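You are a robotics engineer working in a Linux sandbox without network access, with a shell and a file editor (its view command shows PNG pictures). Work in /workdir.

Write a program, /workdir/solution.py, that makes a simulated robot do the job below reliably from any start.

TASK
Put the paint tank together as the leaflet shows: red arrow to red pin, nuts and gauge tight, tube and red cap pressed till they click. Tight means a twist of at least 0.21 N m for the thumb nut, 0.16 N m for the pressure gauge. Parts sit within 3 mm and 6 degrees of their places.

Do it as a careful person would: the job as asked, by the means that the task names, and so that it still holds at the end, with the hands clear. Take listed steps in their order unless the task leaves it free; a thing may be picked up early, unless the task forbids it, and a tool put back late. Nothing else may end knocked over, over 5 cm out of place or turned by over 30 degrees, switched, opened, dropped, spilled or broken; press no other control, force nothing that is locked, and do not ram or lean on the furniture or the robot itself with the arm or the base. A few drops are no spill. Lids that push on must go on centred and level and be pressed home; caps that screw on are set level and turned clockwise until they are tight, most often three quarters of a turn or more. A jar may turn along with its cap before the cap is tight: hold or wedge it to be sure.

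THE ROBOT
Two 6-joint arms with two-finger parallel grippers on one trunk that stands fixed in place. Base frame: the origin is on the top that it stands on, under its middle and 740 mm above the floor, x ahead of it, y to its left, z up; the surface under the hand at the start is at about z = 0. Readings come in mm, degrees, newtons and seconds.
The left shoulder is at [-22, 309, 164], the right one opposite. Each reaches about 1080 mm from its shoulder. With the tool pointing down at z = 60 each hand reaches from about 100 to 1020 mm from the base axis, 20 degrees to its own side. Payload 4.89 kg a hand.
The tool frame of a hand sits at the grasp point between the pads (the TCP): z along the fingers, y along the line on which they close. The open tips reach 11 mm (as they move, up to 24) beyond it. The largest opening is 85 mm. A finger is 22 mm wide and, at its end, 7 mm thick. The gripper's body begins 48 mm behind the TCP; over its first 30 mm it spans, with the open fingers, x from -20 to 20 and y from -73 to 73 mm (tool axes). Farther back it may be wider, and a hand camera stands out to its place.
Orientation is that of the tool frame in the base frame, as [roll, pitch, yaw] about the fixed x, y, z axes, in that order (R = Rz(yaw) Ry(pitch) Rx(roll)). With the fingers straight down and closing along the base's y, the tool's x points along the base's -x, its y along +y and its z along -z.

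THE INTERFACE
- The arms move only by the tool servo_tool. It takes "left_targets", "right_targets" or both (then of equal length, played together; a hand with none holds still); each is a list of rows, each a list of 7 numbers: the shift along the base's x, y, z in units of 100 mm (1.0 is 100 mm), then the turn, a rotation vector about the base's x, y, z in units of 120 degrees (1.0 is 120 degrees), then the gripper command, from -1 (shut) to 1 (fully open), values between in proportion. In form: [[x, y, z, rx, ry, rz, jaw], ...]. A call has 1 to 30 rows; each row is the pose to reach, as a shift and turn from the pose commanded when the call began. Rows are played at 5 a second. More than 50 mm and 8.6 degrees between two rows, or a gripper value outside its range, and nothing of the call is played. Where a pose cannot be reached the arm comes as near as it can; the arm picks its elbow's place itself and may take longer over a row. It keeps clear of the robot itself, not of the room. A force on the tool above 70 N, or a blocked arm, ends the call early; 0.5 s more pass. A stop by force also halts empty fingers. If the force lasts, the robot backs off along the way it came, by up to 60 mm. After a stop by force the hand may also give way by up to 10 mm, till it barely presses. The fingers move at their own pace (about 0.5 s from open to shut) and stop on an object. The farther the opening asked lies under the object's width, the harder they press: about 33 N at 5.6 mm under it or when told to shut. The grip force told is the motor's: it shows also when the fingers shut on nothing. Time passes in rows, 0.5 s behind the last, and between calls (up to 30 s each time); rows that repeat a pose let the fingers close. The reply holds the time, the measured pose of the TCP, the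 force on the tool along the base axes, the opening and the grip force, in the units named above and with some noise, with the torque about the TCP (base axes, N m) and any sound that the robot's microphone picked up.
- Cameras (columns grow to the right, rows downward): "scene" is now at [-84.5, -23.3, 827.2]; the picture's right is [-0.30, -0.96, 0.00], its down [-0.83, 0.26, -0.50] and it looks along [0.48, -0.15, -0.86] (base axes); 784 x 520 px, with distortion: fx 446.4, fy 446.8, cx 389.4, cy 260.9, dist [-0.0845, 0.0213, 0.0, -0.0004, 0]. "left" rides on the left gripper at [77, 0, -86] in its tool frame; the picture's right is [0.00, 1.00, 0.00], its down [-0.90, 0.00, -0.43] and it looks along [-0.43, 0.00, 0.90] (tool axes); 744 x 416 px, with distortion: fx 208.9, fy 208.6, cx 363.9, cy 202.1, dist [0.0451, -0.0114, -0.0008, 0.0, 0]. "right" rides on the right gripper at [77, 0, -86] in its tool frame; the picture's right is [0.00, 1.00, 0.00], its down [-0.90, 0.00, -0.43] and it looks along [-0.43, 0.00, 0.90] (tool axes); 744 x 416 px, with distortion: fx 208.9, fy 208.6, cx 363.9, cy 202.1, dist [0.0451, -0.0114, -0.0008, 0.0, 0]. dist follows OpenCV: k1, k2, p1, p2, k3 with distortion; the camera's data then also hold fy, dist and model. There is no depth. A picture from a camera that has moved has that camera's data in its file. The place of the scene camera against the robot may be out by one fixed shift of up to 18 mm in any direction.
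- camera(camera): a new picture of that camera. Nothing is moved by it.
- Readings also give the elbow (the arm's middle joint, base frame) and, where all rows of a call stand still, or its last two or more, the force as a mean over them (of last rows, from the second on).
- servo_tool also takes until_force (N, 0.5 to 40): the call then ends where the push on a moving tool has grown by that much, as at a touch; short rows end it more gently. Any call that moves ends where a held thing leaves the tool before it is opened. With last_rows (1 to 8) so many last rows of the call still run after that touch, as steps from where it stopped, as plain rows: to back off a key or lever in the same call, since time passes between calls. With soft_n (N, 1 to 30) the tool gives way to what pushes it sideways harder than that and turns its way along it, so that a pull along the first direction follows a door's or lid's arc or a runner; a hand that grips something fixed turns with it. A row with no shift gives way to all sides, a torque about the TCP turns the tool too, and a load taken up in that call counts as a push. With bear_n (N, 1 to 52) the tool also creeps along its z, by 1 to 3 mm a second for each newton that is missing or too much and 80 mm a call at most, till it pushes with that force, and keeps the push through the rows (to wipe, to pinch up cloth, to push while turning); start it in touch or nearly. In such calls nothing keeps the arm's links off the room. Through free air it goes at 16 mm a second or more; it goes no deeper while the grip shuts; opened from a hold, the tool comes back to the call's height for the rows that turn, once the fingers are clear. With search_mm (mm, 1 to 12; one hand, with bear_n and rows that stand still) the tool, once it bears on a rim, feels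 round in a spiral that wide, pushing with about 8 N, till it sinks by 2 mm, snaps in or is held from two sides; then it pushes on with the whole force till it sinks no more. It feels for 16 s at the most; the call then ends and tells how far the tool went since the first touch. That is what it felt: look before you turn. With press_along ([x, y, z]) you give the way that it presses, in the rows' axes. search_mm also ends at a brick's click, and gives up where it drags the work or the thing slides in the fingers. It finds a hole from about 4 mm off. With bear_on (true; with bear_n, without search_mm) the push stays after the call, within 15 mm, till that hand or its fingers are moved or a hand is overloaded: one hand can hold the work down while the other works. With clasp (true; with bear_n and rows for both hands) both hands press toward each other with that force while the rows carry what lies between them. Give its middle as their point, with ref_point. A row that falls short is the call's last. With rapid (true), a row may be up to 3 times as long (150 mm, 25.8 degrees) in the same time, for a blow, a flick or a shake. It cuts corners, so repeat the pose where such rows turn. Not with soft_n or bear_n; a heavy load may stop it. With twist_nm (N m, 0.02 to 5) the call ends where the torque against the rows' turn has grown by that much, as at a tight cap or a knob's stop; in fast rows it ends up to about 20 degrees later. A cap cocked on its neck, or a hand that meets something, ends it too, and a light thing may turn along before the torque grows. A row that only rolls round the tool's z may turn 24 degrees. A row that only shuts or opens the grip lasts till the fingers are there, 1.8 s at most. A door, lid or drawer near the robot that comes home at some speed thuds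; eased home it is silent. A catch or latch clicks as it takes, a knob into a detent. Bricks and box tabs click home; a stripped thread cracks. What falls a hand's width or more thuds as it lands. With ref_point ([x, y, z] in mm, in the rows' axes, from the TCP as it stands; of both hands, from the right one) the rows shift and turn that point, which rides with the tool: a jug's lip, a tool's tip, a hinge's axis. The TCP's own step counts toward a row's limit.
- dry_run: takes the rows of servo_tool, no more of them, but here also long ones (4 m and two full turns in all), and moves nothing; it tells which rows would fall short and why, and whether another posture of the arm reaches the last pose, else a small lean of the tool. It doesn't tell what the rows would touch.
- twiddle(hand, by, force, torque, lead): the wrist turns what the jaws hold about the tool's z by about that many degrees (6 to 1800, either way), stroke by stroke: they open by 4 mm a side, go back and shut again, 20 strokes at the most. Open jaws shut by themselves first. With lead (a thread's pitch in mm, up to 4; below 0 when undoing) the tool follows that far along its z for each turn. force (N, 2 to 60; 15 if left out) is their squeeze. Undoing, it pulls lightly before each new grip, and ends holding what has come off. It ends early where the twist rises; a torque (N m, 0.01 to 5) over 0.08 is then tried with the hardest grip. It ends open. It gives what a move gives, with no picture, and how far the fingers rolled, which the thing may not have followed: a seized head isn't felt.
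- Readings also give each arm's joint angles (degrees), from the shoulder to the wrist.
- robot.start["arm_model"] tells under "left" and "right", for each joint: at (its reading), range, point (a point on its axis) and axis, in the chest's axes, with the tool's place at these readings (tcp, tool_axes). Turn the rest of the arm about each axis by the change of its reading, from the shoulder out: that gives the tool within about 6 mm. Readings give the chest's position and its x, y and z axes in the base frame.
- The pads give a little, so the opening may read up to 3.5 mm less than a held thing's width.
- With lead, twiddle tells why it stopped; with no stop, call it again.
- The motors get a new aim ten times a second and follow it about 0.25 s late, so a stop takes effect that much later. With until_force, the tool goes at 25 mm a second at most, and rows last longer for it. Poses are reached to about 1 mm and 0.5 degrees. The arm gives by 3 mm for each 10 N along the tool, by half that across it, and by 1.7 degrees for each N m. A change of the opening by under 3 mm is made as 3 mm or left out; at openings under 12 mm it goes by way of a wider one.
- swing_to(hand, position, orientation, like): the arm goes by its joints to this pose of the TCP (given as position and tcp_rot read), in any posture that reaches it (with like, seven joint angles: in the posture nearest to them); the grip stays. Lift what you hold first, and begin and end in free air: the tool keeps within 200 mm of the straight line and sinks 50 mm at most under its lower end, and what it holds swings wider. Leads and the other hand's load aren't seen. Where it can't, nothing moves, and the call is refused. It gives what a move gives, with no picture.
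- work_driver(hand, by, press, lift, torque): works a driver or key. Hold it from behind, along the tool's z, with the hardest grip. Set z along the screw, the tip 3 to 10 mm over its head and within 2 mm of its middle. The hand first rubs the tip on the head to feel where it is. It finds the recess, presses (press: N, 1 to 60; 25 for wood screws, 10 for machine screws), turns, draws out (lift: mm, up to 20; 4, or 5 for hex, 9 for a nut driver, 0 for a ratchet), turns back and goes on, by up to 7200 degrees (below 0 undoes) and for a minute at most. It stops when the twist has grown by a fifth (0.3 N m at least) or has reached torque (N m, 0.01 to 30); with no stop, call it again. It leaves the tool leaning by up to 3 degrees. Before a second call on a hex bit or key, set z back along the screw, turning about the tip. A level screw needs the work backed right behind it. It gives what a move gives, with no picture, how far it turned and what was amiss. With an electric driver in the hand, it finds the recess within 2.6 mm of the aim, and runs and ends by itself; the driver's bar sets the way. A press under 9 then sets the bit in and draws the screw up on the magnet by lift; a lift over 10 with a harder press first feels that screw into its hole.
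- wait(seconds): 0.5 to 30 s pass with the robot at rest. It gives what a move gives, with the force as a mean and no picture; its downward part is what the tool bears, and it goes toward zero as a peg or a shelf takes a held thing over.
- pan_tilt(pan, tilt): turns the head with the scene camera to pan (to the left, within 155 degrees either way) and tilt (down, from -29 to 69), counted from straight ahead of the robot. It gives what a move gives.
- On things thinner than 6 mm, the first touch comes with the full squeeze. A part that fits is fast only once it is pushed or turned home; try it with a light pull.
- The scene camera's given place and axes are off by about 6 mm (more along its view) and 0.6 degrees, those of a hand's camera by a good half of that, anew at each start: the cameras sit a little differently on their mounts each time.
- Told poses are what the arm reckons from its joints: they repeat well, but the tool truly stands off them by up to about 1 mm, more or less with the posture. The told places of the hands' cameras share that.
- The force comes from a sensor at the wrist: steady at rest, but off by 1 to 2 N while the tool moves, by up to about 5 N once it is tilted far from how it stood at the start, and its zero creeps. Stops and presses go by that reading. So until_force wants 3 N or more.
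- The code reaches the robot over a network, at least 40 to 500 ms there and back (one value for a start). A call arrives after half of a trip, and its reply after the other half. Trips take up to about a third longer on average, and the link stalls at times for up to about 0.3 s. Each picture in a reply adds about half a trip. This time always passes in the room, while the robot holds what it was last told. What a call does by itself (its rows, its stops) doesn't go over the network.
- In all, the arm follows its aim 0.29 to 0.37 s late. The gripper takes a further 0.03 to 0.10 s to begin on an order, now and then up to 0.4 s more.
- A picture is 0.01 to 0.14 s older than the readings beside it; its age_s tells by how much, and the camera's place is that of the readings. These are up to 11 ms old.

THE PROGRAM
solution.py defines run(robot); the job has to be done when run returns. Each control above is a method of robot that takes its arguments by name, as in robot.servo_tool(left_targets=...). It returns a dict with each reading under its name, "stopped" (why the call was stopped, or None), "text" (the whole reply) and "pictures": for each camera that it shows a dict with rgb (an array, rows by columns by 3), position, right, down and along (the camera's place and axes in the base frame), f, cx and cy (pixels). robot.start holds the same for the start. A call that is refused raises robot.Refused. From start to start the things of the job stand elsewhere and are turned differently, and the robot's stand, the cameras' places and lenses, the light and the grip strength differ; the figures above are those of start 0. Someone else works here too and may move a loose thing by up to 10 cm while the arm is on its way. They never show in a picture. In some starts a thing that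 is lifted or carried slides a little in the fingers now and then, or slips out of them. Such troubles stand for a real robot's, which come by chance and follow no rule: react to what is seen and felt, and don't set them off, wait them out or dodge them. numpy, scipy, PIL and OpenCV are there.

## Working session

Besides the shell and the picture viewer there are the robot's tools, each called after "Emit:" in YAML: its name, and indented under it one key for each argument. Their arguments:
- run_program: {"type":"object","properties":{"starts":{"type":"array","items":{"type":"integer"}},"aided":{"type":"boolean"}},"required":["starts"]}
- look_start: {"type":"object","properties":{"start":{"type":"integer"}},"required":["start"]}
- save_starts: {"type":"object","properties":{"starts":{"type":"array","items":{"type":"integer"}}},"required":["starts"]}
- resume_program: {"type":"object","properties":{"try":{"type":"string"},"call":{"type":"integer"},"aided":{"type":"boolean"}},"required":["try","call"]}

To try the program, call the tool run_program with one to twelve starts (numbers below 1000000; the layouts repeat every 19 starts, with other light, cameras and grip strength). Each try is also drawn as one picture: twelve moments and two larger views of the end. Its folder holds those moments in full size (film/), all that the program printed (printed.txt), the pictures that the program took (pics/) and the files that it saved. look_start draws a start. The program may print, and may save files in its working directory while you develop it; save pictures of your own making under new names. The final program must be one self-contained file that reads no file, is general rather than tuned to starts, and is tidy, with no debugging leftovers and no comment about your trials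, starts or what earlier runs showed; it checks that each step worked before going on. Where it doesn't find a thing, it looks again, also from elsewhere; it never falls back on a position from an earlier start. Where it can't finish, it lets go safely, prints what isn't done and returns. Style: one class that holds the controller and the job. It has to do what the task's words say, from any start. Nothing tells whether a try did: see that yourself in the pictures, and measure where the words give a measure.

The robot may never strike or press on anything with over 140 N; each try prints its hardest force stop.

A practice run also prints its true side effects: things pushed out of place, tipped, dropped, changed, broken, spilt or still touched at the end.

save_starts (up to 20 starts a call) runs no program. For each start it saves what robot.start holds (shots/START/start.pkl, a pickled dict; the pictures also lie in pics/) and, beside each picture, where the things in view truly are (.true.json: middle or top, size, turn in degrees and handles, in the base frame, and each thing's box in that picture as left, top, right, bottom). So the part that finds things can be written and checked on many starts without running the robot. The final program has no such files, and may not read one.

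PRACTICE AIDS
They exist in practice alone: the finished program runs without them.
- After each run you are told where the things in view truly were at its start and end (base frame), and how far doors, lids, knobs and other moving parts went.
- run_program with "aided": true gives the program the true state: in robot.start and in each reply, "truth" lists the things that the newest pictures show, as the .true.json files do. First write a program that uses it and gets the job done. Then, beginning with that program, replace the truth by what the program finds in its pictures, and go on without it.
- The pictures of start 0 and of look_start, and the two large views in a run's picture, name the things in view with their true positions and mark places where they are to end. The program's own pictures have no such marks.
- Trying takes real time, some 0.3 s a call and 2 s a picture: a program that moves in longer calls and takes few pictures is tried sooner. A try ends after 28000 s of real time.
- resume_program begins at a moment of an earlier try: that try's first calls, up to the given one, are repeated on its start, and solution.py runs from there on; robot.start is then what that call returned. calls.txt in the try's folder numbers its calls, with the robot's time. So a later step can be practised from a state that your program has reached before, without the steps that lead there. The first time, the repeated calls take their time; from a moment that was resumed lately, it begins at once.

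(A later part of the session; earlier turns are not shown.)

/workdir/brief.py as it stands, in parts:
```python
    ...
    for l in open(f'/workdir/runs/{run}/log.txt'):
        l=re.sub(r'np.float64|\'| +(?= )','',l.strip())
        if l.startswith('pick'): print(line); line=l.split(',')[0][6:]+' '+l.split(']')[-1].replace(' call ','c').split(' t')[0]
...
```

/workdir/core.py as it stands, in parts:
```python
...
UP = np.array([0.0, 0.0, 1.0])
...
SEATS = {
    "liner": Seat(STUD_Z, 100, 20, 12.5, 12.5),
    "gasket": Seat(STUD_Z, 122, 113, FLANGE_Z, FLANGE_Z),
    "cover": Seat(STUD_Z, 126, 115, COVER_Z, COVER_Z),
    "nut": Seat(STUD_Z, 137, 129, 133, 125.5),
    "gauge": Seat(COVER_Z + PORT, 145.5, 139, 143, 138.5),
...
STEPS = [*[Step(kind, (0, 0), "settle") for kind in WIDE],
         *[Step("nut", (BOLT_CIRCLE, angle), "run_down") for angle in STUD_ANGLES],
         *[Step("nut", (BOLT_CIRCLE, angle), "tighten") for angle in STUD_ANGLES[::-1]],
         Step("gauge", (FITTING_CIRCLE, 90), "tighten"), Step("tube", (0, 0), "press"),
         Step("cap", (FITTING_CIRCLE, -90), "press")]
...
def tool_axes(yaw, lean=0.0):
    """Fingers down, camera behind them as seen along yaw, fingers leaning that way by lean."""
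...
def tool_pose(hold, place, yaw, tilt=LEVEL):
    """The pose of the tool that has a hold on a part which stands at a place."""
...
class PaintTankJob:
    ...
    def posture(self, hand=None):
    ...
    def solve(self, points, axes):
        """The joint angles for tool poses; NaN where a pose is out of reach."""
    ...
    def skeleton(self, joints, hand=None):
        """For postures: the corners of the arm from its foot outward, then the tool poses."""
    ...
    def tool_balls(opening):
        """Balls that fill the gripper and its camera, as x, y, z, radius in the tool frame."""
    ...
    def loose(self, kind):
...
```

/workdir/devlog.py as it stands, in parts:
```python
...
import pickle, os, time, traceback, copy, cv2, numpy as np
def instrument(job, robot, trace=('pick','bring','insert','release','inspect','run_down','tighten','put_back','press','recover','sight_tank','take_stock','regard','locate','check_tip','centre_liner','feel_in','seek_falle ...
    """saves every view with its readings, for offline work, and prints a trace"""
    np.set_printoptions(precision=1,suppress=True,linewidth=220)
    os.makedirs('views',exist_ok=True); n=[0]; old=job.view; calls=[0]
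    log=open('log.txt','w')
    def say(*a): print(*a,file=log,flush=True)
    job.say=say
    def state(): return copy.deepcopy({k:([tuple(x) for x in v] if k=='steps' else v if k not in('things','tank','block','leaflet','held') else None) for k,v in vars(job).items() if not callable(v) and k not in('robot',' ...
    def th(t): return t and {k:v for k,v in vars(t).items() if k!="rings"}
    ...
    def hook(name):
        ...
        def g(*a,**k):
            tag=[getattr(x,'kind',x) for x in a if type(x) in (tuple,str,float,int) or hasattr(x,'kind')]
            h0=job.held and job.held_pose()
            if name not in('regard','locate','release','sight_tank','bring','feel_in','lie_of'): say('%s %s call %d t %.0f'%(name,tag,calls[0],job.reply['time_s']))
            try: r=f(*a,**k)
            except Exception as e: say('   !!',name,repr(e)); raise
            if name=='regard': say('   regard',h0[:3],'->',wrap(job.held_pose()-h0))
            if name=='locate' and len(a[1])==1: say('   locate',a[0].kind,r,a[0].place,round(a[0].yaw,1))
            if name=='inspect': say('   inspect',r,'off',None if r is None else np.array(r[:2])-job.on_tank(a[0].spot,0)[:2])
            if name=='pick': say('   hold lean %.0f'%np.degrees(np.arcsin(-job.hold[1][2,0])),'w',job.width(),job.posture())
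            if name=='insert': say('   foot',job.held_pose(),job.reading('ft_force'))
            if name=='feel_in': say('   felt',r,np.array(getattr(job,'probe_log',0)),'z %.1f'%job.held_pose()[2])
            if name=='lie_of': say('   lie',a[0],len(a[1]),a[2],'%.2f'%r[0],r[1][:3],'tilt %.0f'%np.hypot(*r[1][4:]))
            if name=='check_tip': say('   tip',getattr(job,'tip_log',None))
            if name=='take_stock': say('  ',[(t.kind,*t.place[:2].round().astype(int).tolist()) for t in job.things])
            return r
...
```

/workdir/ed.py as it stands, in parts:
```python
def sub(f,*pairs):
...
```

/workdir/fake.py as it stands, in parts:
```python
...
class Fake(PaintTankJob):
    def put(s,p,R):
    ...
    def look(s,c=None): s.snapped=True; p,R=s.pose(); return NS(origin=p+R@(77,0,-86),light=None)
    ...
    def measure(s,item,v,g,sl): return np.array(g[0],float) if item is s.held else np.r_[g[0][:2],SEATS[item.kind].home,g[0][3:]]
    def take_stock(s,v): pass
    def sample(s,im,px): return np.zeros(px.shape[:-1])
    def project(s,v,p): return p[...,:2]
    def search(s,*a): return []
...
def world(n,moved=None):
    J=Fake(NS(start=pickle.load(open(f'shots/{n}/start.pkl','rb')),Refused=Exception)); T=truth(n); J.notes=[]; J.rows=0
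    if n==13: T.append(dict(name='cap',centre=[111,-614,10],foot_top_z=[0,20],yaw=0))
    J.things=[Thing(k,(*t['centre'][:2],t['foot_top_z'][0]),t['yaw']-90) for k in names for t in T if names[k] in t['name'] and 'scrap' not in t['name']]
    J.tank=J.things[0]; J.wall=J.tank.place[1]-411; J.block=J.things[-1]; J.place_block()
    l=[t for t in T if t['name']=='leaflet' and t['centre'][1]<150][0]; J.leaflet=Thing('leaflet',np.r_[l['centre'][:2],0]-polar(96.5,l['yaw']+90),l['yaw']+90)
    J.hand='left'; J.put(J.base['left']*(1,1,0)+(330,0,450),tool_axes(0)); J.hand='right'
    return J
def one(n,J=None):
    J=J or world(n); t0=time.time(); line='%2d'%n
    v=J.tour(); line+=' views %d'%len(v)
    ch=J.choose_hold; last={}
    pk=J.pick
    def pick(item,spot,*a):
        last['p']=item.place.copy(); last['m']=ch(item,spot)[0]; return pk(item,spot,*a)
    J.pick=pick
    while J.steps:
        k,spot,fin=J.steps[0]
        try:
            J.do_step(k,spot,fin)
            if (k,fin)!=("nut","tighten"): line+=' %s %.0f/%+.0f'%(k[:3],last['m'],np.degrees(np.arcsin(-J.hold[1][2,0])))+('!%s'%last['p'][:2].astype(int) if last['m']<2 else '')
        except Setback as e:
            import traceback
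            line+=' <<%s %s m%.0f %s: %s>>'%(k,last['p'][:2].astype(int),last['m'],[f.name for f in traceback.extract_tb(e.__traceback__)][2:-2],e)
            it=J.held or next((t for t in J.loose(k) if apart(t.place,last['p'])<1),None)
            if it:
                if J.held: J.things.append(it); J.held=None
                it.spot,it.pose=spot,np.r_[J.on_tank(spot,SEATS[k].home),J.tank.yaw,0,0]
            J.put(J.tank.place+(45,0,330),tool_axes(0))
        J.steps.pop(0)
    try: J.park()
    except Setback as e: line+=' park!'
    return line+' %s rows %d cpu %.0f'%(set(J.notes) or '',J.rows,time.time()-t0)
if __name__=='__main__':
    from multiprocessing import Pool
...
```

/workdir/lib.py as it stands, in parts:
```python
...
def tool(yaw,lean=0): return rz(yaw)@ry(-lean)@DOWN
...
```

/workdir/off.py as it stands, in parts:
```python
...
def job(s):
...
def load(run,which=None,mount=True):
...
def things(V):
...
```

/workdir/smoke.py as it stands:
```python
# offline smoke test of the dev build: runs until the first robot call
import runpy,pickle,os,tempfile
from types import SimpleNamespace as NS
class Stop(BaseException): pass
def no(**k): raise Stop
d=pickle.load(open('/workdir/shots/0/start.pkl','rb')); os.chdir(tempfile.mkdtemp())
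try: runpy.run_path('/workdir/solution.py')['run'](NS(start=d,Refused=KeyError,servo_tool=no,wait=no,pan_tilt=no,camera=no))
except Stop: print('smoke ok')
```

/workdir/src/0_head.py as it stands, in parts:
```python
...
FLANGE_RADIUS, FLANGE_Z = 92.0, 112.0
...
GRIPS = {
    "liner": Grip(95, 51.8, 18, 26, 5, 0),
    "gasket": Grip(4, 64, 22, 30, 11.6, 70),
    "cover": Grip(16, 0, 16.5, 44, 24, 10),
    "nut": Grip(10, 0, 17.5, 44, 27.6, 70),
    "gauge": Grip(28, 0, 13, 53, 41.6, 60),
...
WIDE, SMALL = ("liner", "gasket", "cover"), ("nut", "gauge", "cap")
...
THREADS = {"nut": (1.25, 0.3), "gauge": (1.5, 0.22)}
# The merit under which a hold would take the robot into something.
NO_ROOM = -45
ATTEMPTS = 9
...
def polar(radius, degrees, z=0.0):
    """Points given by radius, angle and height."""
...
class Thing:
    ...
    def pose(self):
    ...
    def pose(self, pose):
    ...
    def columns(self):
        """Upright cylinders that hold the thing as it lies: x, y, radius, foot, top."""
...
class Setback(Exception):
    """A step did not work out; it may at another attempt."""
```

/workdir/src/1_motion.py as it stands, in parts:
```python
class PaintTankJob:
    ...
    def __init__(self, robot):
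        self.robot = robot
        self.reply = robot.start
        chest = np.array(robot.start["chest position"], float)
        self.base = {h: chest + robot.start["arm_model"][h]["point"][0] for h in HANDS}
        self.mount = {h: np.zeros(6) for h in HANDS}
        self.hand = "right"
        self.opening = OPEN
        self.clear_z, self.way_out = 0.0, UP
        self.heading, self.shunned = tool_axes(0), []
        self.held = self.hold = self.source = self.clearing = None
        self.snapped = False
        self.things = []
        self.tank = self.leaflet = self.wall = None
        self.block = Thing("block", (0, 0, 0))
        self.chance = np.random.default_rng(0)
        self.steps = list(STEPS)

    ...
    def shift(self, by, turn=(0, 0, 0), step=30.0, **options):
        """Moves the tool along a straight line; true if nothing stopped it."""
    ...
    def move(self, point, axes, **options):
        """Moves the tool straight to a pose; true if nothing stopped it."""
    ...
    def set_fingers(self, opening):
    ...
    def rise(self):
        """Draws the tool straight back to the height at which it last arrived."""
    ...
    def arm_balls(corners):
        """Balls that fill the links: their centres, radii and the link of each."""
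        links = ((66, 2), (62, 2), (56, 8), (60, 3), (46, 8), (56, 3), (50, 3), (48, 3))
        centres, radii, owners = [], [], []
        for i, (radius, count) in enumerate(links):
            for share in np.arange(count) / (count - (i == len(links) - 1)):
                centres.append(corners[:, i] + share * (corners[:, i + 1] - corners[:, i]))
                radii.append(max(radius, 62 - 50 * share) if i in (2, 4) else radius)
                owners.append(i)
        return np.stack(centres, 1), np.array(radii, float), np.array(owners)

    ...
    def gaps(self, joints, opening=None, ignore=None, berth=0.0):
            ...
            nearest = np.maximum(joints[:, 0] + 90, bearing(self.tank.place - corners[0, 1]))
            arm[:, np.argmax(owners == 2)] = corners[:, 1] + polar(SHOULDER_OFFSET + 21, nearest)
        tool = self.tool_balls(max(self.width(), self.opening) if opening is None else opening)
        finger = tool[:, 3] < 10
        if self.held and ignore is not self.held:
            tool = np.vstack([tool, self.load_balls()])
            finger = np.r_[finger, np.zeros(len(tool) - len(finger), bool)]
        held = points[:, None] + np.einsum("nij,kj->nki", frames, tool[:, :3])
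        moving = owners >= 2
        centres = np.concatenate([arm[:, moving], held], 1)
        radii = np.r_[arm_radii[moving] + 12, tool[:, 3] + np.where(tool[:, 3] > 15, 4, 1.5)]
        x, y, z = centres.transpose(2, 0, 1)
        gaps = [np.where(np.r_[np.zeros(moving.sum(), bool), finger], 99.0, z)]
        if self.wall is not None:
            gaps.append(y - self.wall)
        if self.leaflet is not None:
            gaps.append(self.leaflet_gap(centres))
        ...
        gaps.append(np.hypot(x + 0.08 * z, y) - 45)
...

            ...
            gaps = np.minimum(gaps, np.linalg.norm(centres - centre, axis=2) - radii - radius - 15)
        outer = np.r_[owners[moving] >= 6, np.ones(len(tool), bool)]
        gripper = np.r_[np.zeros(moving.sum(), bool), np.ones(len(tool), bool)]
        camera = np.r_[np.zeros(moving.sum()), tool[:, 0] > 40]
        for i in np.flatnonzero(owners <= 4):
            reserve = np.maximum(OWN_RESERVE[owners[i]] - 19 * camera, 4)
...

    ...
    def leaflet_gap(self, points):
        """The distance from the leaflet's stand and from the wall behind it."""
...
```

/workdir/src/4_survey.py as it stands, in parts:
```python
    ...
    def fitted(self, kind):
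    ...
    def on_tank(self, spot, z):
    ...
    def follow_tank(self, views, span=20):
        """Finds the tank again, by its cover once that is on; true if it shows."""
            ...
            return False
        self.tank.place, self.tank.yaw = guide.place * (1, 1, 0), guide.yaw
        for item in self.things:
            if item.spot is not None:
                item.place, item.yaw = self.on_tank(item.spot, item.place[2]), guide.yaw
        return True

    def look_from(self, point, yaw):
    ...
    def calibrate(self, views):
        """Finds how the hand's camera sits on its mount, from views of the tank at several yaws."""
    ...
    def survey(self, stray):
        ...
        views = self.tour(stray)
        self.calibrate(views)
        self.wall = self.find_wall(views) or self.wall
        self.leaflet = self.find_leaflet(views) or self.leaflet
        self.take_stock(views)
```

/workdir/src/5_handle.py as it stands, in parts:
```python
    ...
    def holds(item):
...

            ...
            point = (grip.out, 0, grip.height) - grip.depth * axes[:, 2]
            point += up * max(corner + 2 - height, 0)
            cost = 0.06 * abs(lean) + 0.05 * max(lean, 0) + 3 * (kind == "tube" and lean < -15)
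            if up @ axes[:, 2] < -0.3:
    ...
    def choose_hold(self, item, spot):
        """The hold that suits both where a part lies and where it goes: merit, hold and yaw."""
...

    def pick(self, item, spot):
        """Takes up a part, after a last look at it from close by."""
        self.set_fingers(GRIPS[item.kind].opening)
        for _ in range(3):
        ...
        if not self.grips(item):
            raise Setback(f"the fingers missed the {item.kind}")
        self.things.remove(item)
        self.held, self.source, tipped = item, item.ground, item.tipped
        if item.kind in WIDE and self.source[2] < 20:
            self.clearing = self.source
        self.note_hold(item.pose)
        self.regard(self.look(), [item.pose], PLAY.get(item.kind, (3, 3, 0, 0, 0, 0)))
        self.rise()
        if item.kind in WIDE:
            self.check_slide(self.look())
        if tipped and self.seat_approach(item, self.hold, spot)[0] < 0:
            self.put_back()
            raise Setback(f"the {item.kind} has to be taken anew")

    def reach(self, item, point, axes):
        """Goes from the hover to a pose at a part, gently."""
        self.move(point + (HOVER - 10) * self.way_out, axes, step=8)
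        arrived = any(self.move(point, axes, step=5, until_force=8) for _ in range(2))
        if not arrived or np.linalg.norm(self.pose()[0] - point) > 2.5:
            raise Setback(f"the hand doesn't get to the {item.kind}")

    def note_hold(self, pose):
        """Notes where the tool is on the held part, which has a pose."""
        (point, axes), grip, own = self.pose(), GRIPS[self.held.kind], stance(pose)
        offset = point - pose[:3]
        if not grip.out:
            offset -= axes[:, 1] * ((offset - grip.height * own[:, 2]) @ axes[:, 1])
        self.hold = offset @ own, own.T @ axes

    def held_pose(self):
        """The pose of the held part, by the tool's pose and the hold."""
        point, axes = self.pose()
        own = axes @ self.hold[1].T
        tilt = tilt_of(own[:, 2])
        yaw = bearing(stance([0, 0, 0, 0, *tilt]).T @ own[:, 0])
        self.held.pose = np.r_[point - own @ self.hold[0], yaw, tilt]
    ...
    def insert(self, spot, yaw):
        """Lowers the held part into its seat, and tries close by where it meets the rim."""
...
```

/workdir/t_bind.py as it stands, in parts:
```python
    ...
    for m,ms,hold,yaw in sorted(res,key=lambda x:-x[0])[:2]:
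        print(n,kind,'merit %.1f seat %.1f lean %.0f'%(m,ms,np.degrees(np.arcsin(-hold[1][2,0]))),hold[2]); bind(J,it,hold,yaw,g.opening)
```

```bash
cd /workdir && python - <<'E'
import glob,pickle,numpy as np
from scipy.spatial.transform import Rotation as R
for run in ['022_start32','022_start33','022_start34','023_start51','022_start24','029_start43','032_start52','032_start55','034_start70']:
    for f in sorted(glob.glob(f'runs/{run}/views/[0-9]*.pkl')):
        d=pickle.load(open(f,'rb')); r=d['reply']; z=R.from_euler('xyz',r['right_tcp_rot'],degrees=True).as_matrix()
        lean=np.degrees(np.arccos(-z[2,2]))
        if lean>52 and r['right_position'][2]<34: print(run,f[-7:-4],r['right_position'],'lean %.1f'%lean,'y_z %.3f'%z[2,1],r['right_ft_force'],r['right_wrist_torque'],r['right_grip_width'])
        elif lean>52 and r['right_position'][2]<75: print('   hover',f[-7:-4],r['right_position'],r['right_ft_force'],r['right_wrist_torque'])
E
```

```text
   hover 044 [237.3, -447.2, 43.0] [-1.0, -0.3, 1.4] [-0.03, -0.15, -0.09]
022_start32 045 [203.7, -421.3, 22.2] lean 65.1 y_z 0.005 [-1.2, -0.3, 1.9] [-0.06, -0.22, -0.09] 27.2
   hover 060 [125.9, -608.5, 69.4] [-1.4, 1.1, 0.1] [-0.03, -0.1, 0.19]
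   hover 069 [125.4, -608.1, 68.2] [-0.5, 1.5, 0.9] [-0.02, -0.15, 0.19]
022_start32 070 [126.9, -608.5, 21.0] lean 69.7 y_z 0.000 [-1.4, 1.7, 0.5] [-0.07, -0.16, 0.26] 27.6
   hover 044 [193.8, -319.0, 42.3] [1.3, 1.0, -1.2] [-0.21, 0.09, -0.13]
022_start33 045 [194.0, -361.8, 22.2] lean 65.0 y_z 0.001 [1.3, 1.3, -0.9] [-0.22, 0.08, -0.11] 27.6
   hover 039 [232.8, -535.8, 36.4] [4.7, -1.2, 4.1] [-0.43, -0.08, 0.49]
022_start34 040 [208.8, -496.6, 20.9] lean 69.8 y_z 0.000 [5.3, -1.5, 4.1] [-0.41, -0.06, 0.55] 27.6
   hover 045 [240.6, -448.8, 37.7] [1.1, 0.9, 1.3] [-0.12, -0.16, 0.19]
023_start51 046 [204.2, -421.3, 20.5] lean 69.5 y_z 0.003 [0.5, 0.4, 1.8] [-0.1, -0.21, 0.06] 26.8
   hover 062 [123.8, -609.5, 68.8] [3.7, 0.8, -0.3] [-0.01, 0.17, -0.05]
023_start51 063 [125.9, -608.5, 21.1] lean 70.0 y_z -0.004 [3.2, -0.3, -0.1] [0.04, 0.11, -0.16] 27.6
   hover 017 [149.2, -618.7, 72.7] [-1.9, 2.5, -0.4] [-0.28, -0.09, 0.32]
022_start24 018 [148.0, -618.8, 23.5] lean 59.8 y_z -0.006 [-2.6, 2.0, 2.7] [-0.25, -0.14, 0.35] 10.8
   hover 019 [148.6, -617.9, 71.7] [-1.2, 2.6, -1.7] [-0.38, -0.16, 0.23]
   hover 018 [148.9, -615.8, 70.9] [1.0, 3.4, -0.8] [-0.19, 0.13, 0.28]
029_start43 019 [147.3, -616.7, 23.9] lean 60.1 y_z 0.000 [0.5, 2.7, 0.5] [-0.21, 0.11, 0.27] 10.9
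   hover 020 [147.3, -616.8, 70.8] [0.7, 3.5, -2.9] [-0.32, 0.16, 0.25]
   hover 063 [195.0, -318.2, 42.3] [3.6, -1.9, -5.7] [-0.59, 0.3, -0.5]
032_start52 064 [193.7, -361.3, 22.4] lean 65.0 y_z 0.001 [3.4, -1.9, -6.3] [-0.67, 0.29, -0.47] 27.1
   hover 162 [425.1, 84.2, 68.2] [-0.7, 0.1, 0.2] [-0.03, 0.02, -0.04]
032_start55 163 [425.2, 84.5, 20.6] lean 67.6 y_z 0.002 [-0.2, 0.2, 1.5] [-0.03, 0.02, -0.08] 17.6
   hover 041 [240.4, -448.2, 37.0] [-1.9, 4.0, -2.1] [-0.04, 0.14, 0.25]
   hover 050 [240.2, -447.9, 37.2] [-2.7, 4.0, -1.5] [-0.09, 0.05, 0.22]
034_start70 051 [203.2, -421.0, 20.9] lean 69.7 y_z 0.004 [-2.6, 4.3, 0.2] [-0.17, -0.05, 0.25] 26.9<stdin>:6: RuntimeWarning: invalid value encountered in arccos
```

```bash
cd /workdir && cp -r src src_033 && cat > /tmp/e.py <<'E'
import sys; sys.path.insert(0,'/workdir')
from ed import sub,cut
sub('0_head.py',
('''# The merit under which a hold would take the robot into something.
''','''# How far the tank may be slid from where it stood, to make room for the arm.
TANK_SLIDE = 36.0
# The merit under which a hold would take the robot into something.
'''),
('''        self.tank = self.leaflet = self.wall = None
''','''        self.tank = self.tank_home = self.leaflet = self.wall = None
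'''))
sub('1_motion.py',
('''        moving = owners >= 2
        centres = np.concatenate([arm[:, moving], held], 1)
        radii = np.r_[arm_radii[moving] + 12, tool[:, 3] + np.where(tool[:, 3] > 15, 4, 1.5)]
''','''        # The caps of the wrist's three motors stand out behind their joints.
        links = np.diff(corners[:, 5:], axis=1)
        caps = corners[:, 5:8] - 20 * links / np.linalg.norm(links, axis=2, keepdims=True)
        moving, on_arm = owners >= 2, np.zeros((owners >= 2).sum() + 3, bool)
        centres = np.concatenate([arm[:, moving], caps, held], 1)
        radii = np.r_[arm_radii[moving] + 12, [58] * 3,
                      tool[:, 3] + np.where(tool[:, 3] > 15, 4, 1.5)]
'''),
("np.r_[np.zeros(moving.sum(), bool), finger]","np.r_[on_arm, finger]"),
('''        outer = np.r_[owners[moving] >= 6, np.ones(len(tool), bool)]
        gripper = np.r_[np.zeros(moving.sum(), bool), np.ones(len(tool), bool)]
        camera = np.r_[np.zeros(moving.sum()), tool[:, 0] > 40]
''','''        outer = np.r_[owners[moving] >= 6, [False] * 3, np.ones(len(tool), bool)]
        gripper, camera = np.r_[on_arm, np.ones(len(tool), bool)], np.r_[on_arm, tool[:, 0] > 40]
'''))
sub('4_survey.py',
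('''        self.tank.place, self.tank.yaw = guide.place * (1, 1, 0), guide.yaw
        for item in self.things:
            if item.spot is not None:
                item.place, item.yaw = self.on_tank(item.spot, item.place[2]), guide.yaw
        return True
''','''        self.note_tank(guide.place, guide.yaw)
        return True

    def note_tank(self, place, yaw):
        """Notes where the tank stands, and with it all that is fitted to it."""
        self.tank.place, self.tank.yaw = place * (1, 1, 0), yaw
        for item in self.things:
            if item.spot is not None:
                item.place, item.yaw = self.on_tank(item.spot, item.place[2]), yaw
'''),
('''        self.calibrate(views)
''','''        self.calibrate(views)
        self.tank_home = self.tank.place
'''))
sub('5_handle.py',
('''            point += up * max(corner + 2 - height, 0)
''','''            point += up * max(corner + (5 if abs(lean) > 60 and kind in SMALL else 2) - height, 0)
'''),
('''    def pick(self, item, spot):
        """Takes up a part, after a last look at it from close by."""
''','''    def grasp(self, item, spot):
        """Shuts the fingers on a part, after a last look at it from close by."""
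'''),
('''            raise Setback(f"the fingers missed the {item.kind}")
        self.things.remove(item)
''','''            raise Setback(f"the fingers missed the {item.kind}")

    def make_room(self, item, spot):
        """Slides the tank a little by its cover's boss, if it is in the arm's way to a part."""
        cover, here, yaw = self.fitted("cover"), self.tank.place, self.tank.yaw
        best, goal = self.choose_hold(item, spot)[0] + 3, None
        if best > 3 or not cover:
            return
        others = np.vstack([other.columns() for other in self.things
                            if other.spot is None and other is not self.tank])
        for place in self.tank_home + polar(TANK_SLIDE, np.arange(0, 360, 30)):
            rim = place + polar(FLANGE_RADIUS, np.arange(0, 360, 10))
            gaps = np.hypot(*(others[:, :2] - place[:2]).T) - others[:, 2] - FLANGE_RADIUS
            if gaps.min() > 5 and (self.leaflet is None or self.leaflet_gap(rim).min() > 5):
                self.note_tank(place, yaw)
                merit = self.choose_hold(item, spot)[0]
                if merit > best and self.choose_hold(cover[0], cover[0].spot)[0] > 0:
                    best, goal = merit, place
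        self.note_tank(here, yaw)
        if goal is None:
            return
        self.grasp(cover[0], cover[0].spot)
        self.shift((goal - cover[0].place) * (1, 1, 0), step=3, until_force=25)
        self.note_tank(self.pose()[0], cover[0].yaw)
        self.set_fingers(GRIPS["cover"].opening)
        self.rise()
        if not self.follow_tank([self.look()]):
            raise Setback("the tank is not where it was slid to")

    def pick(self, item, spot):
        """Takes up a part."""
        self.make_room(item, spot)
        self.grasp(item, spot)
        self.things.remove(item)
'''),
('''        arrived = any(self.move(point, axes, step=5, until_force=8) for _ in range(2))
''','''        arrived = self.move(point, axes, step=5, until_force=8)
        if not arrived and "blocked" not in self.reply["stopped"]:
            arrived = self.move(point, axes, step=2, until_force=8)
'''))
E
python /tmp/e.py && ./mk.sh && python smoke.py && python - <<'E'
s=open('/workdir/fake.py').read()
s=s.replace("J.block=J.things[-1];","J.block=J.things[-1]; J.tank_home=J.tank.place;")
s=s.replace("""    pk=J.pick
    def pick(item,spot,*a):
        last['p']=item.place.copy(); last['m']=ch(item,spot)[0]; return pk(item,spot,*a)
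    J.pick=pick""","""    pk=J.grasp
    def pick(item,spot,*a):
        last['p']=item.place.copy(); last['m']=ch(item,spot)[0]
        if item.spot is not None: J.notes.append('slide before %s'%J.steps[0].kind)
        return pk(item,spot,*a)
    J.grasp=pick""").replace("return line+' %s rows","return line+' tank %s'%(J.tank.place-J.tank_home).round()[:2]+' %s rows")
open('/workdir/fake.py','w').write(s)
E
OMP_NUM_THREADS=1 timeout 570 python fake.py 13 15 14 4 16 5 8 11 | cut -c1-330
```

```text
13 views 8 lin 6/+0 gas 6/+0 cov 7/-0 nut 7/+0 nut 7/-0 nut 6/-0 nut -2/-70![ 192 -411] gau -24/-40![ 338 -686] tub 4/-15 cap -17/-70![ 111 -614]  rows 1992 cpu 33
15 views 8 lin 6/+0 gas 5/-25 cov 7/-0 nut 6/-10 nut 5/-25 nut 5/+10 nut -4/-70![ 202 -482] gau 4/-25 tub 6/+5 cap 5/-10  rows 1983 cpu 31
14 views 8 lin 6/-0 gas 5/-30 cov 7/+0 nut 7/-0 nut 7/+0 nut 6/-10 nut 1/-65![ 193 -379] gau 4/-30 tub 6/-10 cap 6/-0  rows 1888 cpu 27
 4 views 8 lin 7/-0 gas 6/-10 cov 7/-0 nut 6/-10 nut 6/-0 nut 6/-0 nut 6/-0 gau 5/-20 tub 3/+25 cap -19/+30![ 428 -538]  rows 1951 cpu 24
16 views 8 lin 7/+0 gas 6/-15 cov 7/-0 nut 6/-10 nut 6/-0 nut 6/+5 nut 5/-15 gau 5/-20 tub 4/+20 cap -16/-25![ 632 -478]  rows 1956 cpu 28
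 5 views 8 lin 6/+0 gas 2/-60 cov 7/+0 nut 7/-0 nut 7/-0 nut 7/-0 nut 6/-0 gau 4/-30 tub 5/-10 cap 6/-5  rows 1910 cpu 22
 8 views 8 lin 6/+0 gas 3/-50 cov 7/-0 nut 7/-0 nut 7/-0 nut 7/-5 nut 6/+5 gau 6/-5 tub 6/+0 cap 7/-0  rows 1843 cpu 20
11 views 8 lin 6/+0 gas 5/-30 cov 7/+0 nut 6/-10 nut 6/+5 nut 5/-25 nut 5/-25 gau 6/-0 tub 6/+0 cap 5/-25  rows 1871 cpu 23Traceback (most recent call last):
  File "/tmp/e.py", line 3, in <module>
    sub('0_head.py',
    ~~~^^^^^^^^^^^^^
    ('''# The merit under which a hold would take the robot into something.
    ^^^^^^^^^^^^^^^^^^^^^^^^^^^^^^^^^^^^^^^^^^^^^^^^^^^^^^^^^^^^^^^^^^^^^^^
    ...<5 lines>...
    ''','''        self.tank = self.tank_home = self.leaflet = self.wall = None
    ^^^^^^^^^^^^^^^^^^^^^^^^^^^^^^^^^^^^^^^^^^^^^^^^^^^^^^^^^^^^^^^^^^^^^^^^^^^
    '''))
    ^^^^^
  File "/workdir/ed.py", line 4, in sub
    assert a in s,(f,a)
           ^^^^^^
AssertionError: ('/workdir/src/0_head.py', '        self.tank = self.leaflet = self.wall = None\n')
```

```bash
cd /workdir && python - <<'E'
s=open('/tmp/e.py').read()
s=s.replace("""# The merit under which a hold would take the robot into something.
'''),
('''        self.tank = self.leaflet""","""# The merit under which a hold would take the robot into something.
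'''))
sub('1_motion.py',
('''        self.tank = self.leaflet""")
open('/tmp/e.py','w').write(s)
E
python /tmp/e.py && ./mk.sh && python smoke.py && python - <<'E'
s=open('/workdir/fake.py').read()
s=s.replace("J.block=J.things[-1];","J.block=J.things[-1]; J.tank_home=J.tank.place;")
s=s.replace("""    pk=J.pick
    def pick(item,spot,*a):
        last['p']=item.place.copy(); last['m']=ch(item,spot)[0]; return pk(item,spot,*a)
    J.pick=pick""","""    pk=J.grasp
    def pick(item,spot,*a):
        last['p']=item.place.copy(); last['m']=ch(item,spot)[0]
        if item.spot is not None: J.notes.append('slide before %s'%J.steps[0].kind)
        return pk(item,spot,*a)
    J.grasp=pick""").replace("return line+' %s rows","return line+' tank %s'%(J.tank.place-J.tank_home).round()[:2]+' %s rows")
s=s.replace("    def take_stock(s,v): pass\n","    def take_stock(s,v): pass\n    def follow_tank(s,v,span=20): return True\n")
open('/workdir/fake.py','w').write(s)
E
OMP_NUM_THREADS=1 timeout 570 python fake.py 13 15 14 4 16 5 8 11 | cut -c1-330
```

```text
smoke ok
13 views 8 lin 6/+0 gas 6/+0 cov 7/-0 nut 7/+0 nut 7/-0 nut 6/-0 nut 3/-45 gau 6/+5 tub 6/-0 cap 3/-45 tank [36.  0.] {'slide before nut', 'slide before gauge'} rows 2050 cpu 59
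15 views 8 lin 6/+0 gas 5/-25 cov 7/-0 nut 6/-10 nut 5/-25 nut 5/+10 nut 4/-40 gau 7/-0 tub 6/+5 cap 6/-0 tank [36.  0.] {'slide before nut'} rows 1970 cpu 38
14 views 8 lin 6/-0 gas 5/-30 cov 7/+0 nut 7/-0 nut 7/+0 nut 6/-10 nut 2/-65![ 193 -379] gau 4/-30 tub 6/-10 cap 6/-0 tank [0. 0.]  rows 1883 cpu 30
 4 views 8 lin 7/+0 gas 6/-10 cov 7/-0 nut 6/-10 nut 6/-0 nut 6/-0 nut 6/-0 gau 4/-25 tub 3/+25 cap -19/+35![ 428 -538] tank [0. 0.]  rows 1962 cpu 55
16 views 8 lin 7/+0 gas 6/-15 cov 7/-0 nut 6/-10 nut 6/-0 nut 6/+5 nut 5/-15 gau 4/-25 tub 3/+25 cap -20/-30![ 632 -478] tank [0. 0.]  rows 1977 cpu 60
 5 views 8 lin 6/+0 gas 2/-60 cov 7/+0 nut 7/-0 nut 7/-0 nut 7/-0 nut 6/-0 gau 4/-30 tub 5/-10 cap 6/+5 tank [0. 0.]  rows 1909 cpu 26
 8 views 8 lin 6/+0 gas 3/-50 cov 7/-0 nut 7/-0 nut 7/-0 nut 7/-5 nut 6/+5 gau 6/-5 tub 6/+0 cap 7/-0 tank [0. 0.]  rows 1850 cpu 26
11 views 8 lin 6/+0 gas 5/-30 cov 7/+0 nut 6/-10 nut 6/+5 nut 5/-25 nut 5/-25 gau 6/-0 tub 6/+0 cap 5/-25 tank [0. 0.]  rows 1871 cpu 28
```

```bash
cd /workdir && cat > t_c9.py <<'E'
from fake import *
import core
np.set_printoptions(precision=1,suppress=True,linewidth=200)
def stage(n):
    J=world(n)
    for k,spot,fin in STEPS[:7]+STEPS[11:13]:
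        it=J.loose(k)[0]; it.spot=spot; it.pose=np.r_[J.on_tank(spot,SEATS[k].home),J.tank.yaw,0,0]
    J.put(J.tank.place+(45,0,330),tool_axes(0)); return J
def explain(J,it,spot):
    m,hold,yaw=J.choose_hold(it,spot); p,R=tool_pose(hold,it.place,yaw); way=-R[:,2] if hold[2] else UP
    print('merit %.1f'%m,'z',R[:,2],'y',R[:,1],hold[2],'wall',J.wall)
    op=GRIPS[it.kind].opening; tb=J.tool_balls(op)
    for h in (0,24,48):
        q=J.solve((p+h*way)[None],R[None]); g=J.gaps(q,op,it)[0]; na=len(g)-len(tb); w=J.wall; J.wall=None; g2=J.gaps(q,op,it)[0]; J.wall=w
        l=J.leaflet; J.leaflet=None; g3=J.gaps(q,op,it)[0]; J.leaflet=l
        print('  h',h,q[0],[('arm%d'%i if i<na else tb[i-na].round().astype(int).tolist(),round(g[i],1),'W' if g2[i]>g[i] else 'L' if g3[i]>g[i] else '') for i in np.argsort(g)[:5]])
if __name__=='__main__':
    for n in (4,16):
        J=stage(n); explain(J,J.loose('cap')[0],STEPS[-1].spot)
        for dw in (-4,4,8):
            J.wall+=dw; print('   wall',dw,round(J.choose_hold(J.loose('cap')[0],STEPS[-1].spot)[0],1)); J.wall-=dw
E
python t_c9.py | sed 's/np.float64//g'; python - <<'E'
import glob,pickle
for r in sorted(glob.glob('/workdir/runs/0[23]*')):
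    f=sorted(glob.glob(r+'/views/[0-9]*.pkl'))
    if len(f)>20 and r[-11:-8]>='022':
        d=pickle.load(open(f[15],'rb'))
        try: print(r.split('/')[-1][4:],round(d['state']['wall']-round((d['things'][0]['place'][1]+45)/100)*100+45,1),end='; ')
        except Exception as e: pass
E
```

```text
merit -19.2 z [ 0.  -0.6 -0.8] y [1.  0.1 0. ] False wall -556.0
  h 0 [-17.1  15.3 146.3 175.7 122.4  64.8] [([0, 34, -24, 17], (-6.0), ''), ([0, -34, -24, 17], (-6.0), ''), ('arm28', (-3.8), 'W'), ([0, 45, -44, 20], (0.2), ''), ([0, -45, -44, 20], (0.2), '')]
  h 24 [-17.1   9.9 145.6 169.6 122.4  64.8] [('arm28', (-3.8), 'W'), ([-6, -26, 16, 6], (4.3), 'W'), ('arm19', (5.3), 'W'), ([-6, 26, 16, 6], (7.9), 'W'), ([-6, -26, 5, 6], (10.6), 'W')]
  h 48 [-17.1   4.9 144.5 163.6 122.4  64.8] [('arm28', (-3.8), 'W'), ([-6, -26, 16, 6], (4.3), 'W'), ('arm19', (5.3), 'W'), ([-6, 26, 16, 6], (7.9), 'W'), ([-6, -26, 5, 6], (10.6), 'W')]
   wall -4 -19.2
   wall 4 -23.2
   wall 8 -27.9
merit -20.4 z [ 0.3 -0.4 -0.9] y [-0.8 -0.6  0. ] False wall -556.0
  h 0 [ -10.2   27.4  123.3  173.3  110.2 -140.3] [([0, -48, -72, 24], (-7.2), 'L'), ('arm27', (-6.2), 'L'), ([0, 0, -112, 44], (-4.2), 'L'), ('arm28', (-3.5), 'W'), ([0, 0, -84, 42], (-0.8), 'L')]
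  h 24 [ -10.2   24.1  122.8  169.6  110.2 -140.3] [([0, -48, -72, 24], (-7.2), 'L'), ('arm28', (-3.5), 'W'), ([0, 0, -84, 42], (3.7), 'L'), ([0, 0, -112, 44], (5.4), 'L'), ('arm19', (6.1), 'W')]
  h 48 [ -10.2   21.   122.1  165.7  110.2 -140.3] [([0, -48, -72, 24], (-7.2), 'L'), ('arm28', (-3.5), 'W'), ('arm19', (6.1), 'W'), ([0, -45, -44, 20], (9.6), 'L'), ([0, 0, -84, 42], (10.9), 'L')]
   wall -4 -20.4
   wall 4 -20.9
   wall 8 -26.5
start23 -411.4; start24 -408.2; start32 -407.4; start33 -406.9; start34 -412.4; start35 -412.0; start19 -408.3; start20 -411.1; start21 -407.1; start22 -407.9; start25 -406.9; start26 -408.6; start27 -408.7; start51 -411.6; start28 -410.1; start29 -407.3; start30 -408.0; start31 -410.5; start36 -407.7; start37 -411.2; start29 -407.4; start30 -408.1; start31 -410.5; start38 -408.1; start40 -410.5; start45 -407.0; start39 -406.8; start41 -410.5; start42 -410.6; start43 -406.7; start44 -411.4; start47 -407.4; start48 -408.3; start50 -410.8; start52 -406.5; start55 -407.9; start70 -410.9; 
```

```bash
cd /workdir && cat > t_c10.py <<'E'
from off import *
np.set_printoptions(precision=1,suppress=True,linewidth=200)
J,V=load('runs/034_start70',[62]); J.note_tank(np.array([327,-345.5,0]),J.tank.yaw); g=J.loose('gauge')[0]; p,R=J.pose()
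for q in [np.array([-44.0,15.0,154.3,203.3,121.9,-142.0]),J.solve(np.array([[339.6,-684.7,86.9]]),R[None])[0],J.posture()]:
    G=J.gaps(q[None],53,g)[0]; print(q,G[24:29],G[:24].min(),np.argmin(G[:24]))
    c=J.skeleton(q[None])[0][0]; ax=(c[7]-c[6])/100
    for t in J.fitted('nut'):
        P=t.place+polar(14,np.arange(0,360,5),16); d=P-c[6]; al=-d@ax; la=np.linalg.norm(d+al[:,None]*ax,axis=1); i=np.argmin(np.hypot(al-20,la))
        if np.hypot(al[i],la[i])<100: print('   nut rim behind %.1f lateral %.1f'%(al[i],la[i]))
    P=J.tank.place+polar(92,np.arange(0,360,2),125); d=P-c[6]; al=-d@ax; la=np.linalg.norm(d+al[:,None]*ax,axis=1); i=np.argmin(np.hypot(al-20,la)); print('   cover rim behind %.1f lateral %.1f'%(al[i],la[i]))
E
python t_c10.py
```

```text
[ -44.    15.   154.3  203.3  121.9 -142. ] [ 52.1  80.2  76.7  39.1 113.7] -1.1822746305596397 22
   nut rim behind 55.3 lateral 26.2
   cover rim behind 52.8 lateral 45.2
[ -45.    11.1  153.6  199.   120.6 -143.8] [ 67.1  95.3  80.8  38.5 121.4] 3.871015268276878 0
   nut rim behind 66.4 lateral 35.2
   cover rim behind 62.1 lateral 55.7
[ -44.2    2.3  153.3  189.4  121.1 -143. ] [ 86.4 115.2 104.   59.2 129.7] 5.562914942097095 0
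   nut rim behind 76.1 lateral 60.2
   cover rim behind 76.1 lateral 79.3
```

```bash
cd /workdir && cp src_033/1_motion.py src/1_motion.py && python - <<'E'
from ed import sub
sub('1_motion.py',
('''        self.tank = self.leaflet = self.wall = None
''','''        self.tank = self.tank_home = self.leaflet = self.wall = None
'''),
('''        """Balls that fill the links: their centres, radii and the link of each."""
        links = ((66, 2), (62, 2), (56, 8), (60, 3), (46, 8), (56, 3), (50, 3), (48, 3))
''','''        """Balls that fill the links and the motors at their roots: centres, radii and links."""
        links = ((66, 66, 2), (62, 62, 2), (56, 62, 8), (60, 60, 3), (46, 62, 8), (56, 56, 3),
                 (50, 56, 3), (48, 56, 3))
'''),
("for i, (radius, count) in enumerate(links):","for i, (radius, motor, count) in enumerate(links):"),
("radii.append(max(radius, 62 - 50 * share) if i in (2, 4) else radius)","radii.append(max(radius, motor - 50 * share))"))
E
./mk.sh && python smoke.py && OMP_NUM_THREADS=1 timeout 570 python fake.py | cut -c1-260
```

```text
smoke ok
 0 views 8 lin 7/-0 gas 7/-0 cov 7/+0 nut 6/-10 nut 7/+0 nut 7/-0 nut 6/-0 gau 5/-15 tub 3/+25 cap 5/-30 tank [0. 0.]  rows 1926 cpu 20
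 1 views 8 lin 7/-0 gas 7/-0 cov 7/-0 nut 6/+5 nut 6/-0 nut 5/+10 nut 5/+15 gau 4/-25 tub 3/+30 cap 4/-30 tank [0. 0.]  rows 1964 cpu 31
 2 views 8 lin 6/-0 gas 7/+0 cov 7/-0 nut 7/-0 nut 6/+0 nut 5/+5 nut 5/+5 gau 6/+5 tub 5/-15 cap 4/-30 tank [0. 0.]  rows 1925 cpu 21
 3 views 8 lin 7/-0 gas 7/-0 cov 7/-0 nut 6/-10 nut 7/-0 nut 7/+0 nut 6/+0 gau 5/-15 tub 3/+25 cap 6/-10 tank [0. 0.]  rows 1939 cpu 21
 4 views 8 lin 7/-0 gas 6/-15 cov 7/-0 nut 6/-10 nut 6/-0 nut 6/-0 nut 6/-0 gau 5/-20 tub 3/+25 cap -19/+30![ 428 -538] tank [0. 0.]  rows 1948 cpu 54
 5 views 8 lin 6/+0 gas 2/-65 cov 7/+0 nut 7/-0 nut 7/-0 nut 7/-0 nut 6/-0 gau 4/-30 tub 5/-10 cap 6/-5 tank [0. 0.]  rows 1914 cpu 27
 6 views 8 lin 6/+0 gas 4/-40 cov 7/-0 nut 6/-10 nut 7/-0 nut 6/-10 nut 5/-30 gau 4/-35 tub 6/+5 cap 5/+5 tank [0. 0.]  rows 1926 cpu 27
 7 views 8 lin 7/-0 gas 6/-10 cov 7/-0 nut 6/-10 nut 7/-0 nut 7/+0 nut 6/-0 gau 5/-20 tub 4/+20 cap 6/-10 tank [0. 0.]  rows 1887 cpu 19
 8 views 8 lin 6/+0 gas 3/-50 cov 7/-0 nut 7/-0 nut 7/-0 nut 6/-5 nut 6/+5 gau 6/-5 tub 6/+0 cap 7/-0 tank [0. 0.]  rows 1843 cpu 22
 9 views 8 lin 7/-0 gas 7/-0 cov 7/-0 nut 6/-10 nut 6/-0 nut 6/+0 nut 6/+5 gau 5/-15 tub 4/+20 cap 4/-40 tank [0. 0.]  rows 1940 cpu 21
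10 views 8 lin 7/-0 gas 6/-10 cov 7/+0 nut 6/-10 nut 6/+0 nut 6/-5 nut 6/-15 gau 4/-25 tub 3/+25 cap 4/-40 tank [0. 0.]  rows 1964 cpu 23
11 views 8 lin 6/+0 gas 5/-30 cov 7/+0 nut 6/-10 nut 6/+5 nut 5/-25 nut 5/-30 gau 6/-0 tub 6/+0 cap 5/-25 tank [0. 0.]  rows 1864 cpu 26
12 views 8 lin 7/+0 gas 6/-10 cov 7/-0 nut 6/-10 nut 7/-0 nut 7/-0 nut 7/-5 gau 4/-30 tub 3/+25 cap 4/-40 tank [0. 0.]  rows 1903 cpu 22
13 views 8 lin 6/+0 gas 6/+0 cov 7/-0 nut 7/-0 nut 7/+0 nut 6/-0 nut 3/-45 gau 6/+5 tub 6/-0 cap 3/-50 tank [36.  0.] {'slide before gauge', 'slide before nut'} rows 2042 cpu 58
14 views 8 lin 6/-0 gas 5/-30 cov 7/+0 nut 7/-0 nut 7/+0 nut 6/-10 nut 2/-65![ 193 -379] gau 4/-30 tub 6/-10 cap 6/-0 tank [0. 0.]  rows 1888 cpu 28
15 views 8 lin 6/+0 gas 5/-25 cov 7/-0 nut 6/-15 nut 5/-25 nut 5/+10 nut 4/-40 gau 7/+0 tub 6/+5 cap 6/+5 tank [36.  0.] {'slide before nut'} rows 1968 cpu 40
16 views 8 lin 7/+0 gas 6/-15 cov 7/-0 nut 6/-10 nut 6/-0 nut 6/+5 nut 5/-15 gau 5/-20 tub 4/+20 cap -16/-25![ 632 -478] tank [0. 0.]  rows 1956 cpu 61
17 views 8 lin 7/+0 gas 7/-0 cov 7/-0 nut 6/-10 nut 7/+0 nut 7/-0 nut 6/-0 gau 5/-20 tub 4/+20 cap 5/-25 tank [0. 0.]  rows 1908 cpu 20
18 views 8 lin 7/-0 gas 6/-5 cov 7/-0 nut 6/-10 nut 7/-0 nut 6/-0 nut 6/-5 gau 5/-15 tub 5/-15 cap 4/-35 tank [0. 0.]  rows 1930 cpu 24
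```

```bash
cd /workdir && python - <<'E'
from ed import sub
sub('5_handle.py',
('''            point += up * max(corner + (5 if abs(lean) > 60 and kind in SMALL else 2) - height, 0)
            cost = 0.06 * abs(lean) + 0.05 * max(lean, 0) + 3 * (kind == "tube" and lean < -15)
''','''            flat = abs(lean) > 60
            point += up * max(corner + (5 if flat and kind in SMALL else 2) - height, 0)
            cost = 0.06 * abs(lean) + 0.05 * max(lean, 0) + 2 * flat
            cost += 3 * (kind == "tube" and lean < -15)
'''))
s=open('devlog.py').read()
s=s.replace("trace=('pick',","trace=('make_room','pick',").replace("if name=='check_tip'","if name=='make_room': say('   tank at',job.tank.place,round(job.tank.yaw,1))\n            if name=='check_tip'")
s=s.replace("not in('regard',","not in('make_room','regard',")
open('devlog.py','w').write(s)
E
./mk.sh && OMP_NUM_THREADS=1 timeout 500 python fake.py 5 13 14 15 | cut -c1-260; ./mk.sh tail_dev.py && python smoke.py
```

```text
 5 views 8 lin 6/+0 gas 2/-60![ 103 -569] cov 7/+0 nut 7/-0 nut 7/-0 nut 7/-0 nut 6/-0 gau 4/-30 tub 5/-10 cap 6/-5 tank [0. 0.]  rows 1910 cpu 26
13 views 8 lin 6/+0 gas 6/+0 cov 7/-0 nut 7/-0 nut 7/+0 nut 6/-0 nut 3/-45 gau 6/+5 tub 6/-0 cap 3/-50 tank [36.  0.] {'slide before gauge', 'slide before nut'} rows 2042 cpu 59
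14 views 8 lin 6/-0 gas 5/-30 cov 7/+0 nut 7/-0 nut 7/+0 nut 6/-10 nut -0/-65![ 193 -379] gau 4/-30 tub 6/-10 cap 6/-0 tank [0. 0.]  rows 1888 cpu 44
15 views 8 lin 6/+0 gas 5/-25 cov 7/-0 nut 6/-15 nut 5/-25 nut 5/+10 nut 4/-40 gau 7/+0 tub 6/+5 cap 6/+5 tank [36.  0.] {'slide before nut'} rows 1968 cpu 37
smoke ok
```

Emit:
run_program:
  starts: [70,72]
  aided: true

```text
start 70: the program ran to its end; ended at 677 s after 301 calls; force stops 0; side effects: none; picture: runs/037_start70/film.png
truly, at the start (base frame, mm): tank liner middle [447.0, -539.0, 51.0], turned -89.0 degrees; rubber gasket middle [287.0, -530.0, 4.0], turned -95.0 degrees; tank cover middle [425.0, -128.0, 20.0], turned -91.0 degrees; thumb nut middle [201.0, -188.0, 8.0], turned -179.0 degrees; thumb nut middle [77.0, -106.0, 8.0], turned 167.0 degrees; thumb nut middle [192.0, -411.0, 8.0], turned -142.0 degrees; thumb nut middle [257.0, -106.0, 8.0], turned -26.0 degrees; pressure gauge middle [338.0, -686.0, 49.0], turned -71.0 degrees; pickup tube middle [404.0, -664.0, 77.0], turned -71.0 degrees; regulator cap middle [111.0, -614.0, 10.0], turned -97.0 degrees; paint tank middle [328.0, -345.0, 71.0], turned -90.0 degrees; red scrap tray middle [378.0, 85.0, 14.0], turned -90.0 degrees; fitting block middle [371.0, -675.0, 20.0], turned -71.0 degrees; mangled spike middle [438.0, 260.0, 46.0], turned -90.0 degrees; leaflet middle [645.0, -388.0, 133.0], turned -89.0 degrees
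truly, at the end (base frame, mm): tank liner middle [328.0, -346.0, 63.0], turned -59.0 degrees; rubber gasket middle [403.0, -255.0, 87.0], turned 165.0 degrees; tank cover middle [425.0, -128.0, 20.0], turned -91.0 degrees; thumb nut middle [201.0, -188.0, 8.0], turned -179.0 degrees; thumb nut middle [77.0, -106.0, 8.0], turned 167.0 degrees; thumb nut middle [192.0, -411.0, 8.0], turned -142.0 degrees; thumb nut middle [257.0, -106.0, 8.0], turned -26.0 degrees; pressure gauge middle [338.0, -686.0, 49.0], turned -71.0 degrees; pickup tube middle [404.0, -664.0, 77.0], turned -71.0 degrees; regulator cap middle [111.0, -614.0, 10.0], turned -97.0 degrees; short shutter middle [348.0, 400.0, 67.0], turned -90.0 degrees; paint tank middle [328.0, -345.0, 71.0], turned -90.0 degrees; mangled spike middle [438.0, 260.0, 46.0], turned -90.0 degrees; leaflet middle [642.0, 400.0, 133.0], turned -90.0 degrees; mangled spike middle [258.0, 260.0, 46.0], turned -90.0 degrees
setback: the gasket has left the fingers
setback: no gasket is to be seen
setback: no gasket is to be seen
setback: no gasket is to be seen
setback: no gasket is to be seen
setback: no gasket is to be seen
setback: no gasket is to be seen
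setback: no gasket is to be seen
setback: no gasket is to be seen
not done: gasket (settle), cover (settle), nut (run_down), nut (run_down), nut (run_down), nut (run_down), nut (tighten), nut (tighten), nut (tighten), nut (tighten), gauge (tighten), tube (press), cap (press)

start 72: the program ran to its end; ended at 1482 s after 461 calls; force stops 0; side effects: none; picture: runs/037_start72/film.png
truly, at the start (base frame, mm): tank liner middle [466.0, -648.0, 51.0], turned -79.0 degrees; rubber gasket middle [189.0, -640.0, 4.0], turned -104.0 degrees; tank cover middle [379.0, -203.0, 20.0], turned -94.0 degrees; thumb nut middle [454.0, -482.0, 8.0], turned -61.0 degrees; thumb nut middle [132.0, -222.0, 8.0], turned 131.0 degrees; thumb nut middle [202.0, -482.0, 8.0], turned -46.0 degrees; thumb nut middle [176.0, -301.0, 8.0], turned 3.0 degrees; pressure gauge middle [368.0, -776.0, 49.0], turned -106.0 degrees; pickup tube middle [435.0, -795.0, 77.0], turned -106.0 degrees; regulator cap middle [605.0, -786.0, 10.0], turned 155.0 degrees; mangled spike middle [438.0, 160.0, 46.0], turned -90.0 degrees; red scrap tray middle [378.0, -15.0, 14.0], turned -90.0 degrees; mangled spike middle [258.0, 160.0, 46.0], turned -90.0 degrees; short shutter middle [348.0, 300.0, 67.0], turned -90.0 degrees; leaflet middle [642.0, 300.0, 133.0], turned -90.0 degrees; paint tank middle [328.0, -445.0, 71.0], turned -90.0 degrees
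truly, at the end (base frame, mm): tank liner middle [329.0, -445.0, 63.0], turned -84.0 degrees; tank cover middle [330.0, -445.0, 140.0], turned -91.0 degrees; thumb nut middle [383.0, -502.0, 134.0], turned 53.0 degrees; thumb nut middle [271.0, -501.0, 134.0], turned 21.0 degrees; thumb nut middle [273.0, -389.0, 134.0], turned 70.0 degrees; thumb nut middle [384.0, -390.0, 134.0], turned -98.0 degrees; pressure gauge middle [329.0, -492.0, 157.0], turned 136.0 degrees; pickup tube middle [330.0, -445.0, 97.0], turned -76.0 degrees; regulator cap middle [330.0, -398.0, 158.0], turned 172.0 degrees; short shutter middle [348.0, 300.0, 67.0], turned -90.0 degrees; paint tank middle [328.0, -445.0, 71.0], turned -91.0 degrees
setback: the liner is not where it was
```

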